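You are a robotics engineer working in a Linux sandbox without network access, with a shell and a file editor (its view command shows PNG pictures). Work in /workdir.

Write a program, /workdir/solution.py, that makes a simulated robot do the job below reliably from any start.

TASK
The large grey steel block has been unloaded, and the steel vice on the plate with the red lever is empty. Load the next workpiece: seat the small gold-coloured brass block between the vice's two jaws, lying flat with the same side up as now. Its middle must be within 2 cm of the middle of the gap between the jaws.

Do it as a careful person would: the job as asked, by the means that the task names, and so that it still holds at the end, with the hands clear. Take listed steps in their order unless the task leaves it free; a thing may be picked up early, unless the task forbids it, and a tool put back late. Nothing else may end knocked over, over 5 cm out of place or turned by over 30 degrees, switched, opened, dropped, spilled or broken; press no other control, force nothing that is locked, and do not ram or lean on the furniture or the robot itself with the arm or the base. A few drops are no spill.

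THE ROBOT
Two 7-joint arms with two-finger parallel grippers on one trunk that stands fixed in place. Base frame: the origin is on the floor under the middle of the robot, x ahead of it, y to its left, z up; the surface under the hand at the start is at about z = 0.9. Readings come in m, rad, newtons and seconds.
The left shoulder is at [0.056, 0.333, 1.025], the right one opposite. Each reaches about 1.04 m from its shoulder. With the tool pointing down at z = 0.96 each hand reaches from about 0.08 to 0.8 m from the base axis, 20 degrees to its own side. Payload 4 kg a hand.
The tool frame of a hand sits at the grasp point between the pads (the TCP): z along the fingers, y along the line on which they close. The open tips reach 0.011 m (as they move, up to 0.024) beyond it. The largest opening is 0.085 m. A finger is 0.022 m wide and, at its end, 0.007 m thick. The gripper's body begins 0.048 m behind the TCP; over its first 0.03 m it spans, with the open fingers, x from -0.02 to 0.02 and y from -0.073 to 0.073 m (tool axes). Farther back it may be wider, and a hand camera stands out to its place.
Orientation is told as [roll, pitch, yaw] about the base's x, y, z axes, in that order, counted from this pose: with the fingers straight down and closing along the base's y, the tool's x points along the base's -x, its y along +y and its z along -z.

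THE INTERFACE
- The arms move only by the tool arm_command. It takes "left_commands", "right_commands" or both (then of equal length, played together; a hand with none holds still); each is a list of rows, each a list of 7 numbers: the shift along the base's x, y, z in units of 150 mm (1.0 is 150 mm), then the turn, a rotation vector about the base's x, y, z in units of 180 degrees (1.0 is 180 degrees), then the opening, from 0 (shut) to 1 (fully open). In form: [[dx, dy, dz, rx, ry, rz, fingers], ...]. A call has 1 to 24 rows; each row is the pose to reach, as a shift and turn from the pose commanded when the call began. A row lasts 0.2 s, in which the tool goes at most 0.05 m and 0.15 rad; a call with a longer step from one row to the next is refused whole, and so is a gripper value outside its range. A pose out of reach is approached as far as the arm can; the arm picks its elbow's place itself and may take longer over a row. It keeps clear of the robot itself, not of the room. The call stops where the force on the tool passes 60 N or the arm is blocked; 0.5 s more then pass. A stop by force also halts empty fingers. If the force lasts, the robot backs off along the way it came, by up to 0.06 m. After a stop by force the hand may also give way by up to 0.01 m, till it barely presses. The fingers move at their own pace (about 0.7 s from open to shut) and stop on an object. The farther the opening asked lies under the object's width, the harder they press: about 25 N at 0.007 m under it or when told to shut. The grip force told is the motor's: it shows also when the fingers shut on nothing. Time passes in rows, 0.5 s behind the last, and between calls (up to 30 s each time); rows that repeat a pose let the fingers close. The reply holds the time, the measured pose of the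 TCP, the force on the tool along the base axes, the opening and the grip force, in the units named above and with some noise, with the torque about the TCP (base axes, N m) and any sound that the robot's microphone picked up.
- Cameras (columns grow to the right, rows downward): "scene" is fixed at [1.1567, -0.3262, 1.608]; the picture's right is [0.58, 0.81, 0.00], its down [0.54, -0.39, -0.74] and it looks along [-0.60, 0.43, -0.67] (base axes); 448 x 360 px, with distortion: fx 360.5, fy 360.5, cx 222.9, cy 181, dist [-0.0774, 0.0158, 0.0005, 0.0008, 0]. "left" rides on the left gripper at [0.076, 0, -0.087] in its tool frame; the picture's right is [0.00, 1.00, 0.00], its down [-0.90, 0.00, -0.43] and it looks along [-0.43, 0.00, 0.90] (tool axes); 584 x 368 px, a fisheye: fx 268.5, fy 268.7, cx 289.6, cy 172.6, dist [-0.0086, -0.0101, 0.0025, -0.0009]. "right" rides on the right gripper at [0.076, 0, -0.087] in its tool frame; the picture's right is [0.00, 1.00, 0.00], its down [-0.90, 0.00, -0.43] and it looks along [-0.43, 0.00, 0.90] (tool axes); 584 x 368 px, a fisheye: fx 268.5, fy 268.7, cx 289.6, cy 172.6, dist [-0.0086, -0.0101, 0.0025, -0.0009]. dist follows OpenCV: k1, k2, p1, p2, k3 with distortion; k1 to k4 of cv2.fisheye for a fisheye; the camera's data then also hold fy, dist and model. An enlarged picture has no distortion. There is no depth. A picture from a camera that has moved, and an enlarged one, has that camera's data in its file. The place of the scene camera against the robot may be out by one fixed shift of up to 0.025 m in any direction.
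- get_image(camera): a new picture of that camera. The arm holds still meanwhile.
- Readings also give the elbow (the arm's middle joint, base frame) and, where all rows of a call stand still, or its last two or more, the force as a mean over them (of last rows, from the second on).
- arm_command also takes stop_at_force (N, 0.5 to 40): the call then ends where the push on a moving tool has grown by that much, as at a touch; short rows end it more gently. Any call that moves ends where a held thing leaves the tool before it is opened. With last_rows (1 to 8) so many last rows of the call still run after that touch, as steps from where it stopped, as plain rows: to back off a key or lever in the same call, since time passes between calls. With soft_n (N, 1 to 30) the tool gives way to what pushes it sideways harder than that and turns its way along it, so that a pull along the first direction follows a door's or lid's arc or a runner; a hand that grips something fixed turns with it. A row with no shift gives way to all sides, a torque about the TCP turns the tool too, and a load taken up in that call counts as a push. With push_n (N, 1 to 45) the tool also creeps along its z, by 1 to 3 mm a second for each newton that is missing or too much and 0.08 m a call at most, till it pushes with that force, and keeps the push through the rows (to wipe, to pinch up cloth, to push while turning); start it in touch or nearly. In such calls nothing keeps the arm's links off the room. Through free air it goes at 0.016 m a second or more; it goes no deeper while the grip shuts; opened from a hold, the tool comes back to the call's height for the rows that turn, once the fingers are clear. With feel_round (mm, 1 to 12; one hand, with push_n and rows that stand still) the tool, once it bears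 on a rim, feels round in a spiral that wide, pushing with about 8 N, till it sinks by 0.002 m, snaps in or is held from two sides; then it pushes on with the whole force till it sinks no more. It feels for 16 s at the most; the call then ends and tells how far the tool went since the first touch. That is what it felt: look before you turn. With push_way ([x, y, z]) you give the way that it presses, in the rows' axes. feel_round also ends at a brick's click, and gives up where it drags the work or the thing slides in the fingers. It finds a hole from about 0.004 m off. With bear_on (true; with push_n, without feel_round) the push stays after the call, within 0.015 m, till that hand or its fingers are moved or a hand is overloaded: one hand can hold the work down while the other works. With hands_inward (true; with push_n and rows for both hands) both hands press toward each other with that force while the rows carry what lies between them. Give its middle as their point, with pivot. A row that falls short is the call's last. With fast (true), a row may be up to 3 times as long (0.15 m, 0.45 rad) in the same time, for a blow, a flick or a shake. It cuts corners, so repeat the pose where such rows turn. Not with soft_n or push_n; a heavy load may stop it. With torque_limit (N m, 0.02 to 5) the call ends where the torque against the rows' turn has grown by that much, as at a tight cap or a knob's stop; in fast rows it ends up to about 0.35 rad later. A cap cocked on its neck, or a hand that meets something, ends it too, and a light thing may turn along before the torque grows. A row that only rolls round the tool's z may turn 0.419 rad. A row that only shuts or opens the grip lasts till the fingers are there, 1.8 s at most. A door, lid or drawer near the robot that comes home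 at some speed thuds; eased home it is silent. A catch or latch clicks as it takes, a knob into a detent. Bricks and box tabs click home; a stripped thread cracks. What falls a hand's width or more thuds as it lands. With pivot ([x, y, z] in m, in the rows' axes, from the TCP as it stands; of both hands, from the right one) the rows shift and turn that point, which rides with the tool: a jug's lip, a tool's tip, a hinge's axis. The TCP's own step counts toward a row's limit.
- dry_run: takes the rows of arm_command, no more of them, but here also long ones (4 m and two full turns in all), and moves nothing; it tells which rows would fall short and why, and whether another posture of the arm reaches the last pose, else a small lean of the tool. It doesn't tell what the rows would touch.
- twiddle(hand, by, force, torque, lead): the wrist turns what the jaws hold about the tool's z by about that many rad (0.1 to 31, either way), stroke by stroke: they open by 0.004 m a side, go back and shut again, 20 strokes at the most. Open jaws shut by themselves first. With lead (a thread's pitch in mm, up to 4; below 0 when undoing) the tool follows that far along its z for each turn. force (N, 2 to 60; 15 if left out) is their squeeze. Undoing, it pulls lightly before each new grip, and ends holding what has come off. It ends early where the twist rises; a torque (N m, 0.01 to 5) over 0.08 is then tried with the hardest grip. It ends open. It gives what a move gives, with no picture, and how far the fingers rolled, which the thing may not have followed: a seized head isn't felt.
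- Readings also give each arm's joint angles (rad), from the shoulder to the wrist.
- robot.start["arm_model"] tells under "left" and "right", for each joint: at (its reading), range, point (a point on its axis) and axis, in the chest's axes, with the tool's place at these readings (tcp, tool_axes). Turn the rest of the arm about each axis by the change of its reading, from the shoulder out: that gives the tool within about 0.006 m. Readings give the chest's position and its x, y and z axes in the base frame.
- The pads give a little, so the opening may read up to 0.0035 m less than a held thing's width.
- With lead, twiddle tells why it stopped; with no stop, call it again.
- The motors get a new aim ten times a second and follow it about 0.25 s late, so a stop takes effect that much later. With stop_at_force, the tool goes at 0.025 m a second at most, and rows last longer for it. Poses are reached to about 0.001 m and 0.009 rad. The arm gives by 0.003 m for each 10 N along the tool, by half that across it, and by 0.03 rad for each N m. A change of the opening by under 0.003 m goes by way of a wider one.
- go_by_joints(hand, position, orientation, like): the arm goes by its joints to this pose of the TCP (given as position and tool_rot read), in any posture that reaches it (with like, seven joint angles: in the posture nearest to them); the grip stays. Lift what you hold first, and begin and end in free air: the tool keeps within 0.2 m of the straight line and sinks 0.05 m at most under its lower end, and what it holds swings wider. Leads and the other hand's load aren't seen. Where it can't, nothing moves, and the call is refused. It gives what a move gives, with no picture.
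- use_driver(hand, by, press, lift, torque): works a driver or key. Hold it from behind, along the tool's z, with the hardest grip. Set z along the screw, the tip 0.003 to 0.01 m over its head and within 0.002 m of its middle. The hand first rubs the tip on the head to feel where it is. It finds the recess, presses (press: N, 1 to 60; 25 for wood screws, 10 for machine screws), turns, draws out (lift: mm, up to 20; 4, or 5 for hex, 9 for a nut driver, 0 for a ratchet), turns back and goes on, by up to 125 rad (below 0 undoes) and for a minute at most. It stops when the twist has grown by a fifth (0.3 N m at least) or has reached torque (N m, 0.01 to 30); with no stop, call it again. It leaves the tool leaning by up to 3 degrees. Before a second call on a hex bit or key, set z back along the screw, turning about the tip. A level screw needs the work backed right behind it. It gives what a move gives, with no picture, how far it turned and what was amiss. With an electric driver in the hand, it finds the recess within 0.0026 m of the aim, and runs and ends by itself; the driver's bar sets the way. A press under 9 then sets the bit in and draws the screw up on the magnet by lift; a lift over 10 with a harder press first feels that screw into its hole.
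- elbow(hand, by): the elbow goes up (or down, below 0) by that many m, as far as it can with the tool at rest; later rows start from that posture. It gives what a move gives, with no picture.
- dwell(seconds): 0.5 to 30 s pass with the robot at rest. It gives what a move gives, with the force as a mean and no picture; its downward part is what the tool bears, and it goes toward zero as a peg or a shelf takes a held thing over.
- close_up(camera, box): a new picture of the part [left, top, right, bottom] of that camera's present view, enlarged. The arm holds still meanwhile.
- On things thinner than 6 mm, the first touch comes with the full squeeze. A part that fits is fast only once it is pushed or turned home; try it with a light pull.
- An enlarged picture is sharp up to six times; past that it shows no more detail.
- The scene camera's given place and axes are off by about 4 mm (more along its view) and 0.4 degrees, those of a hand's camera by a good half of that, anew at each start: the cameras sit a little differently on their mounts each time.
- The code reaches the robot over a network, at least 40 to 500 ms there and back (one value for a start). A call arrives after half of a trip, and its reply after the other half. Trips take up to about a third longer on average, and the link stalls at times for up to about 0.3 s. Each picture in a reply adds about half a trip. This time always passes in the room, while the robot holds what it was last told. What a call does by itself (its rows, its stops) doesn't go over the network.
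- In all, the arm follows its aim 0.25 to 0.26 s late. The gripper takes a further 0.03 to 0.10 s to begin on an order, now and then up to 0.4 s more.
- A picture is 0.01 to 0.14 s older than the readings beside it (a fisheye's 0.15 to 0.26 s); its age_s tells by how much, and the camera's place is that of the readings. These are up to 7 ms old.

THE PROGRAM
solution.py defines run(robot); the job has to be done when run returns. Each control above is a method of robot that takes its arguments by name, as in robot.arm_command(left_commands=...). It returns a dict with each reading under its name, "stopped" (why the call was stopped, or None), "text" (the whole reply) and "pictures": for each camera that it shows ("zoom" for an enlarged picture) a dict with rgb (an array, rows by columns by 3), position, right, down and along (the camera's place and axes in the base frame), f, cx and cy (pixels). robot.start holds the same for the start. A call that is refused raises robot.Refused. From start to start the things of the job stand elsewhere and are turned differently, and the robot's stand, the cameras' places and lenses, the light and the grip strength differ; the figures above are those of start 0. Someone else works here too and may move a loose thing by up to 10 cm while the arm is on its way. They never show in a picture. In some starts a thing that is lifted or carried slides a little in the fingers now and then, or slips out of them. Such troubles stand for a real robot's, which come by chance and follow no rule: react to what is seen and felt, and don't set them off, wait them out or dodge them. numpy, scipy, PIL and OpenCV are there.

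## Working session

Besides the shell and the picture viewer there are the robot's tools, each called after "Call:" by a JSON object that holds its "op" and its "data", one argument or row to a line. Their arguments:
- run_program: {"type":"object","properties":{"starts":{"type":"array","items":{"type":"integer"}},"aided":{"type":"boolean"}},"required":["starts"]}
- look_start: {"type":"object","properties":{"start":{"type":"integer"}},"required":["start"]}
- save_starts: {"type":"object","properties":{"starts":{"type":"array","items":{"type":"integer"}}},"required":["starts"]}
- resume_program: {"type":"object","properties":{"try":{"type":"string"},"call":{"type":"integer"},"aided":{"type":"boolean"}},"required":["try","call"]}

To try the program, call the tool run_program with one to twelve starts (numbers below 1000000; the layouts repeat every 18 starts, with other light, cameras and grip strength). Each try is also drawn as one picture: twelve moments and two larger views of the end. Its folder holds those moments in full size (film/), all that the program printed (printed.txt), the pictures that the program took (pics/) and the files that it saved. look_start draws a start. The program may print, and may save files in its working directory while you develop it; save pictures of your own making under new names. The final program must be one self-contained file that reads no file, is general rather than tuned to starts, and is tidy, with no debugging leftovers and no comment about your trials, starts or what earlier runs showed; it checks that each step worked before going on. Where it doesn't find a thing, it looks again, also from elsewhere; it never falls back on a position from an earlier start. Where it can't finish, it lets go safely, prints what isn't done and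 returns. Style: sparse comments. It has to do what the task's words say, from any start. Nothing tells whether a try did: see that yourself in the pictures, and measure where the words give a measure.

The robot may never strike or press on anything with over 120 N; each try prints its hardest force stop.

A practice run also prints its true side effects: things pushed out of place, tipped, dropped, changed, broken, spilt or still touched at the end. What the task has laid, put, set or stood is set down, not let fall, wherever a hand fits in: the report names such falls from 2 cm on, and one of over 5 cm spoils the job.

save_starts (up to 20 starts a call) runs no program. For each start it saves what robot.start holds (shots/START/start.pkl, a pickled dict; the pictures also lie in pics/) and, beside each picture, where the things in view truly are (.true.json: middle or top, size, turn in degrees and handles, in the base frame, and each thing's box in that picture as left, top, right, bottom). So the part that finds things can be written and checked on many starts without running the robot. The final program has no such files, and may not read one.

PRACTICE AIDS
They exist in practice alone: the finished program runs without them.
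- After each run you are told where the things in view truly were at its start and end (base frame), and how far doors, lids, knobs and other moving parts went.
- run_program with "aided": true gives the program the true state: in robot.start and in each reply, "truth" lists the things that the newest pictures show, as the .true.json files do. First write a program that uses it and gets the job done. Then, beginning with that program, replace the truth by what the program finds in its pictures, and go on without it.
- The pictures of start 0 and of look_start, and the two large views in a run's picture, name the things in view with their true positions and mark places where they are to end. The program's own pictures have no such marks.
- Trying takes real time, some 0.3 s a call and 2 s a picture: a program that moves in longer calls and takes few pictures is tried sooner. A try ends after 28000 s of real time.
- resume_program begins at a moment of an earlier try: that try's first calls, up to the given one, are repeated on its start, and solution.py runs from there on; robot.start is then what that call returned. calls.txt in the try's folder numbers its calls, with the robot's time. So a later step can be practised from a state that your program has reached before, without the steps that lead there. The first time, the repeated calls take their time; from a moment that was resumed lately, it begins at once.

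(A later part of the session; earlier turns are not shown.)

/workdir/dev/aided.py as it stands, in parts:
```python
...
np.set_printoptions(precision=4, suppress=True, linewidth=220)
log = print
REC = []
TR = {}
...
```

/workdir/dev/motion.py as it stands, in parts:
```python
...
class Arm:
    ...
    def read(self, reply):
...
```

Call:
{"op": "run_program", "data": {
  "starts": [0,1,8,13],
  "aided": true
}}

```text
start 0: the program ran to its end; ended at 114 s after 69 calls; force stops 0; side effects: none; picture: runs/010_start0/film.png
truly, at the start (base frame, m): brass blank middle [0.365, 0.137, 0.915], turned -39.0 degrees; vice jaws top [0.95, 0.05, 1.012], turned -109.0 degrees; large grey steel block middle [0.38, 0.35, 0.983], turned -90.0 degrees; red T-handle vice wrench middle [0.599, -0.053, 0.912], turned -85.0 degrees; swarf curl middle [0.57, -0.172, 0.909], turned -99.0 degrees; blue shop rag middle [0.622, 0.418, 0.901]; swarf tin middle [0.59, -0.172, 0.925], turned -90.0 degrees
truly, at the end (base frame, m): brass blank middle [0.95, 0.05, 1.027], turned -19.0 degrees; vice jaws top [0.95, 0.05, 1.012], turned -109.0 degrees; front vice jaw middle [0.91, 0.064, 0.996], slid to 0.0004 (shut -0.012, open 0.022); brass vice spindle middle [0.947, 0.051, 0.969], turned to -65.0 degrees (shut -3960.0, open 2160.0); steel centring vice middle [0.95, 0.05, 0.945], turned -109.0 degrees; back vice jaw middle [0.99, 0.036, 0.996], slid to 0.0004 (shut -0.012, open 0.022); red plate lock lever middle [0.881, -0.076, 0.923], turned to 0.0 degrees (shut 0.0, open 60.0); red T-handle vice wrench middle [0.599, -0.053, 0.912], turned -85.0 degrees; swarf curl middle [0.61, -0.175, 0.909], turned -81.0 degrees; swarf tin middle [0.59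, -0.172, 0.925], turned -90.0 degrees; swarf curl middle [0.597, -0.172, 0.909], turned -87.0 degrees; blue shop rag middle [0.622, 0.418, 0.901]; swarf curl middle [0.583, -0.175, 0.909], turned -93.0 degrees; swarf curl middle [0.57, -0.172, 0.909], turned -99.0 degrees
truly, parts that move: front vice jaw slides from -12 (shut) to 22 (open) mm: 0.4 at the start, 0.4 to 0.4 on the way, 0.4 at the end; red plate lock lever turns from 0 (shut) to 60 (open) degrees: 0 at the start, 0 to 0 on the way, 0 at the end; brass vice spindle turns from -3960 (shut) to 2160 (open) degrees: -65 at the start, -65 to -65 on the way, -65 at the end; back vice jaw slides from -12 (shut) to 22 (open) mm: 0.4 at the start, 0.4 to 0.4 on the way, 0.4 at the end
81  0.0969  0.9391 -0.0709  1.082 ] q [ 1.281  1.033  1.239  1.984  0.565 -0.51  -1.445] elbow [0.1707, -0.0134, 1.2366] F [ 0.6  0.6 -7.3] w 0.0499 None
PIC lifted [0.692, 0.097, 0.931] -4.0 0 seen
   cmd 15 [ 0.8435  0.0869  1.0476 -0.3339  1.107 ] q [ 0.834  0.925  1.11   1.421  1.161 -0.648 -1.752] elbow [0.2933, 0.0845, 1.2742] F [ 0.1  0.1 -7.1] w 0.0499 None
PIC before [0.847, 0.086, 1.039] -19.0 1 seen
PIC before_zoom [0.847, 0.086, 1.039] -19.0 1 seen
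   cmd 6 [ 0.8713  0.0766  1.0426 -0.333   1.114 ] q [ 0.792  0.983  1.1    1.307  1.185 -0.63  -1.833] elbow [0.3162, 0.0849, 1.2524] F [-0.5  0.6 -6.8] w 0.0499 None
PIC before2 [0.875, 0.076, 1.034] -19.0 2 seen
   cmd 20 [ 0.9458  0.0523  1.0423 -0.3271  1.108 ] q [ 0.642  1.126  1.094  0.885  1.456 -0.592 -2.269] elbow [0.3705, 0.1072, 1.2016] F [ 0.5  0.3 -6.8] w 0.0499 None
PIC over [0.949, 0.051, 1.033] -19.0 1 seen
ERR 0.0015276371529037247 [ 0.0012 -0.0013 -0.0015 -0.0045 -0.023 ]
   cmd 6 [ 0.9469  0.0511  1.0428 -0.3351  1.087 ] q [ 0.628  1.131  1.105  0.846  1.497 -0.625 -2.327] elbow [0.3743, 0.1138, 1.1982] F [-0.4  0.3 -7.5] w 0.0499 None
ERR 9.688493439589788e-05 [ 0.0001 -0.0001 -0.002   0.0035 -0.002 ]
PIC above [0.951, 0.05, 1.034] -19.0 0 seen
   cmd 17 [ 0.9468  0.0507  1.0357 -0.3357  1.089 ] q [ 0.63   1.134  1.093  0.859  1.484 -0.611 -2.3  ] elbow [0.3754, 0.1093, 1.1948] F [-2.4  0.4 -1.9] w 0.0499 stopped in row 12 (left hand): the force on the tool changed by as much as was asked; the commanded pose now lies on the row's line, as far along as the tool got
TOUCH [-0.0002 -0.0003 -0.0001 -0.0041  0.004 ] -6.120953017295726e-05 [0.03, -0.19, 0.02]
PIC touch [0.95, 0.05, 1.027] -19.0 0 seen
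   cmd 1 [ 0.9469  0.0504  1.0345 -0.3357  1.089 ] q [ 0.63   1.136  1.089  0.86   1.482 -0.607 -2.297] elbow [0.3754, 0.1093, 1.1948] F [ 0.6 -0.5  0.6] w 0.0709 None
PIC let_go [0.95, 0.05, 1.027] -19.0 0 seen
   cmd 8 [ 0.9086  0.0641  1.0656 -0.3274  1.086 ] q [ 0.707  1.019  1.089  1.047  1.475 -0.623 -2.185] elbow [0.3407, 0.1016, 1.2387] F [ 0.3 -0.3  0.2] w 0.0709 None
   cmd 1 [ 0.9087  0.0641  1.0654 -0.3274  1.084 ] q [ 0.707  1.019  1.089  1.047  1.475 -0.623 -2.187] elbow [0.3407, 0.1016, 1.2387] F [-0.9 -0.5  1. ] w 0.0853 None
PIC check [0.95, 0.05, 1.027] -19.0 0 seen
   cmd 9 [ 0.7583  0.1163  1.114  -0.334   1.079 ] q [ 0.974  0.654  1.169  1.637  1.386 -0.627 -1.756] elbow [0.214, 0.1197, 1.3521] F [ 0.3 -0.1 -0.2] w 0.0853 None
PIC end [0.95, 0.05, 1.027] -19.0 0 seen

start 1: the program ran to its end; ended at 103 s after 59 calls; force stops 0; side effects: none; picture: runs/010_start1/film.png
truly, at the start (base frame, m): brass blank middle [0.574, 0.086, 0.915], turned 48.0 degrees; vice jaws top [0.95, 0.0, 1.012], turned -109.0 degrees; large grey steel block middle [0.38, 0.3, 0.983], turned -90.0 degrees; blue shop rag middle [0.622, 0.368, 0.901]; red T-handle vice wrench middle [0.599, -0.068, 0.912], turned -85.0 degrees; swarf tin middle [0.59, -0.187, 0.925], turned -90.0 degrees; paint brush middle [0.58, -0.377, 0.908], turned -82.0 degrees
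truly, at the end (base frame, m): brass blank middle [0.951, 0.0, 1.027], turned -19.0 degrees; vice jaws top [0.95, 0.0, 1.012], turned -109.0 degrees; front vice jaw middle [0.91, 0.014, 0.996], slid to 0.0004 (shut -0.012, open 0.022); brass vice spindle middle [0.947, 0.001, 0.969], turned to -65.0 degrees (shut -3960.0, open 2160.0); steel centring vice middle [0.95, 0.0, 0.945], turned -109.0 degrees; back vice jaw middle [0.99, -0.014, 0.996], slid to 0.0004 (shut -0.012, open 0.022); red plate lock lever middle [0.881, -0.126, 0.923], turned to 0.0 degrees (shut 0.0, open 60.0); red T-handle vice wrench middle [0.599, -0.068, 0.912], turned -85.0 degrees; swarf curl middle [0.61, -0.19, 0.909], turned -81.0 degrees; swarf tin middle [0.59, -0.187, 0.925], turned -90.0 degrees; swarf curl middle [0.597, -0.187, 0.909], turned -87.0 degrees; blue shop rag middle [0.622, 0.368, 0.901]; aluminium blank middle [0.76, -0.307, 0.92], turned -86.0 degrees
truly, parts that move: front vice jaw slides from -12 (shut) to 22 (open) mm: 0.4 at the start, 0.4 to 0.4 on the way, 0.4 at the end; brass vice spindle turns from -3960 (shut) to 2160 (open) degrees: -65 at the start, -65 to -65 on the way, -65 at the end; red plate lock lever turns from 0 (shut) to 60 (open) degrees: 0 at the start, 0 to 0 on the way, 0 at the end; back vice jaw slides from -12 (shut) to 22 (open) mm: 0.4 at the start, 0.4 to 0.4 on the way, 0.4 at the end
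0.716, 0.121, 0.932] 10.0 0 seen
   cmd 17 [ 0.8428  0.0366  1.0462 -0.3356  1.159 ] q [ 0.585  0.761  0.389  1.389  0.763 -0.204 -0.981] elbow [0.3056, 0.1744, 1.3283] F [-0.4  0.4 -8.1] w 0.0503 None
PIC before [0.845, 0.036, 1.039] -19.0 1 seen
PIC before_zoom [0.845, 0.036, 1.039] -19.0 1 seen
   cmd 7 [ 0.8727  0.0282  1.0401 -0.3356  1.157 ] q [ 0.496  0.82   0.26   1.253  0.838 -0.124 -1.   ] elbow [0.3331, 0.1902, 1.3103] F [-0.5  0.9 -7.4] w 0.0503 None
   cmd 3 [ 0.8719  0.0264  1.041  -0.3257  1.163 ] q [ 0.531  0.824  0.307  1.258  0.806 -0.129 -1.   ] elbow [0.3314, 0.1769, 1.309] F [-0.2 -0.7 -7.5] w 0.0503 None
PIC before2 [0.874, 0.026, 1.034] -19.0 2 seen
   cmd 21 [ 0.9476  0.0004  1.034  -0.3317  1.15  ] q [ 0.264  1.051 -0.302  0.794  0.925  0.225 -0.709] elbow [0.4135, 0.2415, 1.235] F [ 0.2  0.3 -4.9] w 0.0503 None
PIC over [0.95, 0.0, 1.027] -19.0 1 seen
ERR 0.00034276433694206427 [ 0.0005  0.0003  0.0051  0.0001 -0.017 ]
   cmd 6 [ 0.9485  0.0016  1.0339 -0.3323  1.135 ] q [ 0.25   1.061 -0.351  0.77   0.915  0.265 -0.656] elbow [0.4164, 0.2425, 1.2324] F [-0.7 -1.2 -4.4] w 0.0503 None
ERR -0.00011752059574874412 [-0.0004 -0.0009  0.0052  0.0007 -0.002 ]
PIC above [0.951, 0.001, 1.027] -19.0 0 seen
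   cmd 12 [ 0.9485  0.0005  1.0336 -0.3318  1.141 ] q [ 0.257  1.059 -0.33   0.777  0.916  0.25  -0.674] elbow [0.4165, 0.2436, 1.2325] F [ 1.2 -0.1 -3.3] w 0.0503 stopped in row 12 (left hand): the force on the tool changed by as much as was asked; the commanded pose now lies on the row's line, as far along as the tool got
TOUCH [ 0.0004 -0.0002 -0.0005 -0.0002  0.008 ] 0.0004756455656516165 [-0.01, 0.05, 0.08]
PIC touch [0.951, 0.0, 1.027] -19.0 0 seen
   cmd 1 [ 0.9485  0.0008  1.033  -0.3336  1.143 ] q [ 0.257  1.059 -0.326  0.778  0.916  0.244 -0.677] elbow [0.416, 0.2422, 1.2334] F [-0.6  0.7  0.4] w 0.0703 None
PIC let_go [0.951, 0.0, 1.027] -19.0 0 seen
   cmd 8 [ 0.9092  0.0151  1.0634 -0.3336  1.132 ] q [ 0.265  0.904 -0.236  0.986  0.915  0.19  -0.771] elbow [0.3782, 0.2473, 1.2862] F [-0.4 -0.1  0.7] w 0.0703 None
   cmd 1 [ 0.9085  0.0148  1.0634 -0.3336  1.132 ] q [ 0.269  0.901 -0.23   0.99   0.915  0.187 -0.777] elbow [0.3816, 0.2493, 1.2889] F [-0.4  0.4  0. ] w 0.0854 None
PIC check [0.951, 0.0, 1.027] -19.0 0 seen
   cmd 9 [ 0.7574  0.0663  1.1144 -0.3273  1.138 ] q [ 0.604  0.48   0.333  1.623  0.787 -0.119 -0.915] elbow [0.2246, 0.2251, 1.3973] F [-0.5  0.2  0.7] w 0.0854 None
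PIC end [0.951, 0.0, 1.027] -19.0 0 seen

start 8: the program ran to its end; ended at 107 s after 64 calls; force stops 0; side effects: none; picture: runs/010_start8/film.png
truly, at the start (base frame, m): brass blank middle [0.436, -0.041, 0.915], turned 2.0 degrees; vice jaws top [0.9, -0.05, 1.012], turned -109.0 degrees; large grey steel block middle [0.33, 0.25, 0.983], turned -90.0 degrees; red T-handle vice wrench middle [0.598, -0.301, 0.912], turned -85.0 degrees; blue shop rag middle [0.572, 0.318, 0.901]; swarf tin middle [0.589, -0.42, 0.925], turned -90.0 degrees
truly, at the end (base frame, m): brass blank middle [0.9, -0.05, 1.027], turned -19.0 degrees; vice jaws top [0.9, -0.05, 1.012], turned -109.0 degrees; front vice jaw middle [0.86, -0.036, 0.996], slid to 0.0004 (shut -0.012, open 0.022); brass vice spindle middle [0.897, -0.049, 0.969], turned to -65.0 degrees (shut -3960.0, open 2160.0); steel centring vice middle [0.9, -0.05, 0.945], turned -109.0 degrees; back vice jaw middle [0.94, -0.064, 0.996], slid to 0.0004 (shut -0.012, open 0.022); red plate lock lever middle [0.831, -0.176, 0.923], turned to 0.0 degrees (shut 0.0, open 60.0); blue shop rag middle [0.572, 0.318, 0.901]; red T-handle vice wrench middle [0.598, -0.301, 0.912], turned -85.0 degrees
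truly, parts that move: front vice jaw slides from -12 (shut) to 22 (open) mm: 0.4 at the start, 0.4 to 0.4 on the way, 0.4 at the end; brass vice spindle turns from -3960 (shut) to 2160 (open) degrees: -65 at the start, -65 to -65 on the way, -65 at the end; back vice jaw slides from -12 (shut) to 22 (open) mm: 0.4 at the start, 0.4 to 0.4 on the way, 0.4 at the end; red plate lock lever turns from 0 (shut) to 60 (open) degrees: 0 at the start, 0 to 0 on the way, 0 at the end
327   1.096 ] q [ 0.632  0.761  0.278  1.312  0.513  0.002 -0.73 ] elbow [0.3003, 0.1619, 1.326] F [ 0.2  1.  -7.2] w 0.0503 None
   cmd 3 [ 0.8206 -0.0242  1.0405 -0.335   1.089 ] q [ 0.623  0.761  0.26   1.307  0.522  0.012 -0.719] elbow [0.3011, 0.1652, 1.3268] F [-0.2  0.2 -7.6] w 0.0503 None
   cmd 3 [ 0.822  -0.0222  1.042  -0.3352  1.084 ] q [ 0.595  0.757  0.22   1.299  0.527  0.026 -0.71 ] elbow [0.3031, 0.1713, 1.3313] F [ 1.1 -0.4 -8. ] w 0.0503 None
   cmd 3 [ 0.821  -0.0231  1.0413 -0.3249  1.095 ] q [ 0.637  0.763  0.283  1.311  0.511  0.007 -0.731] elbow [0.2992, 0.1611, 1.3285] F [-0.5 -0.3 -7.3] w 0.0503 None
PIC before2 [0.825, -0.024, 1.034] -19.0 2 seen
   cmd 20 [ 0.8965 -0.0489  1.0353 -0.3322  1.082 ] q [ 0.459  0.958 -0.01   0.888  0.525  0.248 -0.565] elbow [0.3715, 0.1816, 1.2686] F [ 1.3  0.6 -7.2] w 0.0503 None
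PIC over [0.9, -0.05, 1.027] -20.0 1 seen
ERR 0.00041074701133375136 [ 0.0004 -0.      0.0047  0.0006 -0.019 ]
   cmd 6 [ 0.8966 -0.0491  1.035  -0.3302  1.065 ] q [ 0.447  0.965 -0.044  0.862  0.52   0.288 -0.538] elbow [0.3736, 0.1868, 1.2629] F [-0.2  0.5 -6. ] w 0.0503 None
ERR 0.00025108152288239917 [ 0.0003  0.0002  0.005  -0.0014 -0.002 ]
PIC above [0.9, -0.05, 1.027] -20.0 0 seen
   cmd 13 [ 0.8965 -0.0488  1.0349 -0.3301  1.068 ] q [ 0.45   0.963 -0.033  0.869  0.518  0.279 -0.543] elbow [0.3747, 0.1822, 1.2658] F [-1.4  1.2 -2.5] w 0.0503 stopped in row 13 (left hand): the force on the tool changed by as much as was asked; the commanded pose now lies on the row's line, as far along as the tool got
TOUCH [-0.0004  0.0001 -0.0001  0.0015  0.005 ] -0.0004433038267794657 [0.06, -0.17, -0.05]
PIC touch [0.9, -0.05, 1.027] -19.0 0 seen
   cmd 1 [ 0.8964 -0.0488  1.0339 -0.3302  1.068 ] q [ 0.452  0.963 -0.031  0.871  0.518  0.276 -0.545] elbow [0.3747, 0.1822, 1.2658] F [0.6 0.  0. ] w 0.0702 None
PIC let_go [0.9, -0.05, 1.027] -19.0 0 seen
   cmd 8 [ 0.8591 -0.0361  1.0646 -0.333   1.061 ] q [ 0.471  0.829  0.002  1.042  0.517  0.243 -0.574] elbow [0.3393, 0.1947, 1.3074] F [-0.8  0.2 -0.2] w 0.0702 None
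   cmd 1 [ 0.8591 -0.0361  1.0644 -0.3312  1.061 ] q [ 0.471  0.829  0.002  1.042  0.517  0.243 -0.574] elbow [0.3393, 0.1947, 1.3074] F [ 0.6  1.  -0.1] w 0.0854 None
PIC check [0.9, -0.05, 1.027] -19.0 0 seen
   cmd 9 [ 0.7087  0.0171  1.1155 -0.3347  1.066 ] q [ 0.742  0.428  0.328  1.63   0.525  0.054 -0.696] elbow [0.1944, 0.2171, 1.4052] F [-0.7  0.   0.7] w 0.0854 None
PIC end [0.9, -0.05, 1.027] -19.0 0 seen

start 13: the program ran to its end; ended at 116 s after 80 calls; force stops 0; side effects: none; picture: runs/010_start13/film.png
truly, at the start (base frame, m): brass blank middle [0.562, 0.078, 0.915], turned -112.0 degrees; vice jaws top [0.95, 0.0, 1.012], turned -109.0 degrees; large grey steel block middle [0.38, 0.3, 0.983], turned -90.0 degrees; red T-handle vice wrench middle [0.599, -0.108, 0.912], turned -85.0 degrees; swarf tin middle [0.59, -0.227, 0.925], turned -90.0 degrees
truly, at the end (base frame, m): brass blank middle [0.951, 0.0, 1.027], turned -19.0 degrees; vice jaws top [0.95, 0.0, 1.012], turned -109.0 degrees; front vice jaw middle [0.91, 0.014, 0.996], slid to 0.0004 (shut -0.012, open 0.022); brass vice spindle middle [0.947, 0.001, 0.969], turned to -65.0 degrees (shut -3960.0, open 2160.0); steel centring vice middle [0.95, 0.0, 0.945], turned -109.0 degrees; back vice jaw middle [0.99, -0.014, 0.996], slid to 0.0004 (shut -0.012, open 0.022); red plate lock lever middle [0.881, -0.126, 0.923], turned to 0.0 degrees (shut 0.0, open 60.0); red T-handle vice wrench middle [0.599, -0.108, 0.912], turned -85.0 degrees; swarf curl middle [0.61, -0.23, 0.909], turned -81.0 degrees; swarf tin middle [0.59, -0.227, 0.925], turned -90.0 degrees; swarf curl middle [0.597, -0.227, 0.909], turned -87.0 degrees; blue shop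 rag middle [0.622, 0.368, 0.901]; swarf curl middle [0.583, -0.23, 0.909], turned -93.0 degrees; swarf curl middle [0.57, -0.227, 0.909], turned -99.0 degrees
truly, parts that move: front vice jaw slides from -12 (shut) to 22 (open) mm: 0.4 at the start, 0.4 to 0.4 on the way, 0.4 at the end; brass vice spindle turns from -3960 (shut) to 2160 (open) degrees: -65 at the start, -65 to -65 on the way, -65 at the end; red plate lock lever turns from 0 (shut) to 60 (open) degrees: 0 at the start, 0 to 0 on the way, 0 at the end; back vice jaw slides from -12 (shut) to 22 (open) mm: 0.4 at the start, 0.4 to 0.4 on the way, 0.4 at the end
2026, 1.3348] F [-0.4 -0.1 -8. ] w 0.0501 None
PIC before [0.846, 0.034, 1.039] -19.0 2 seen
PIC before_zoom [0.845, 0.034, 1.039] -19.0 2 seen
   cmd 7 [ 0.8719  0.0272  1.0371 -0.3304  1.133 ] q [ 0.422  0.817  0.108  1.234  0.414 -0.042 -0.489] elbow [0.3404, 0.2071, 1.3145] F [-0.4 -1.1 -7. ] w 0.0501 None
   cmd 3 [ 0.873   0.0265  1.0377 -0.3316  1.134 ] q [ 0.415  0.819  0.098  1.227  0.414 -0.038 -0.49 ] elbow [0.3413, 0.2083, 1.3118] F [ 0.2  0.5 -8. ] w 0.0501 None
PIC before2 [0.875, 0.026, 1.033] -19.0 1 seen
   cmd 20 [ 0.947   0.0016  1.0318 -0.3314  1.129 ] q [ 0.323  1.037 -0.12   0.782  0.447  0.211 -0.367] elbow [0.406, 0.2202, 1.2378] F [-0.8  0.9 -5. ] w 0.0501 stopped in row 19 (left hand): the force on the tool changed by as much as was asked; the commanded pose now lies on the row's line, as far along as the tool got
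PIC over [0.949, 0.001, 1.027] -19.0 0 seen
ERR 0.0016818144725878497 [ 0.0014 -0.0011  0.0048 -0.0002 -0.019 ]
   cmd 6 [ 0.9484  0.0002  1.032  -0.3334  1.113 ] q [ 0.316  1.049 -0.148  0.745  0.445  0.253 -0.344] elbow [0.4095, 0.2191, 1.2353] F [-1.5 -0.4 -3.5] w 0.0501 None
ERR -9.770694949127741e-05 [ 0.      0.0003  0.0046  0.0018 -0.003 ]
PIC above [0.95, 0.0, 1.027] -19.0 1 seen
   cmd 13 [ 0.9486  0.0005  1.0315 -0.3314  1.127 ] q [ 0.321  1.045 -0.127  0.764  0.445  0.223 -0.36 ] elbow [0.4059, 0.22, 1.2347] F [-1.5 -0.4 -0.7] w 0.0501 stopped in row 7 (left hand): the force on the tool changed by as much as was asked; the commanded pose now lies on the row's line, as far along as the tool got
TOUCH [ 0.0002 -0.     -0.0001  0.0002  0.017 ] 0.00018914021827397295 [-0.06, -0.14, -0.03]
PIC touch [0.951, 0.0, 1.027] -19.0 0 seen
   cmd 1 [ 0.9487  0.0011  1.0311 -0.3309  1.11  ] q [ 0.316  1.051 -0.15   0.738  0.443  0.264 -0.339] elbow [0.4058, 0.2219, 1.234] F [-0.2 -0.6  0. ] w 0.0709 None
PIC let_go [0.951, 0.0, 1.027] -19.0 0 seen
   cmd 8 [ 0.909   0.014   1.0637 -0.3338  1.116 ] q [ 0.328  0.894 -0.089  0.969  0.44   0.182 -0.393] elbow [0.3729, 0.2291, 1.2878] F [-0.4 -0.5  1.2] w 0.0709 None
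   cmd 1 [ 0.9091  0.014   1.0635 -0.3318  1.116 ] q [ 0.328  0.894 -0.089  0.967  0.44   0.182 -0.393] elbow [0.3729, 0.2291, 1.2878] F [ 0.   0.4 -0.2] w 0.0852 None
PIC check [0.951, 0.0, 1.027] -19.0 0 seen
   cmd 9 [ 0.7567  0.0664  1.1137 -0.3318  1.116 ] q [ 0.471  0.469  0.14   1.6    0.394 -0.042 -0.456] elbow [0.232, 0.2478, 1.4001] F [-0.7 -0.4 -0.8] w 0.0852 None
PIC end [0.951, 0.0, 1.027] -19.0 0 seen
```

```bash
cd /workdir; python3 - <<'E'
s=open('dev/aided.py').read()
s=s.replace("log = print\n","LOG = open('log.txt', 'w')\ndef log(*a):\n    print(*a, file=LOG, flush=True)\n    if a[0] in ('LOST', 'MISSED', 'MOVED', 'TOUCH'): print(*a)\n")
open('dev/aided.py','w').write(s)
E
cat dev/motion.py dev/aided.py > solution.py
```

```text
(no output)
```

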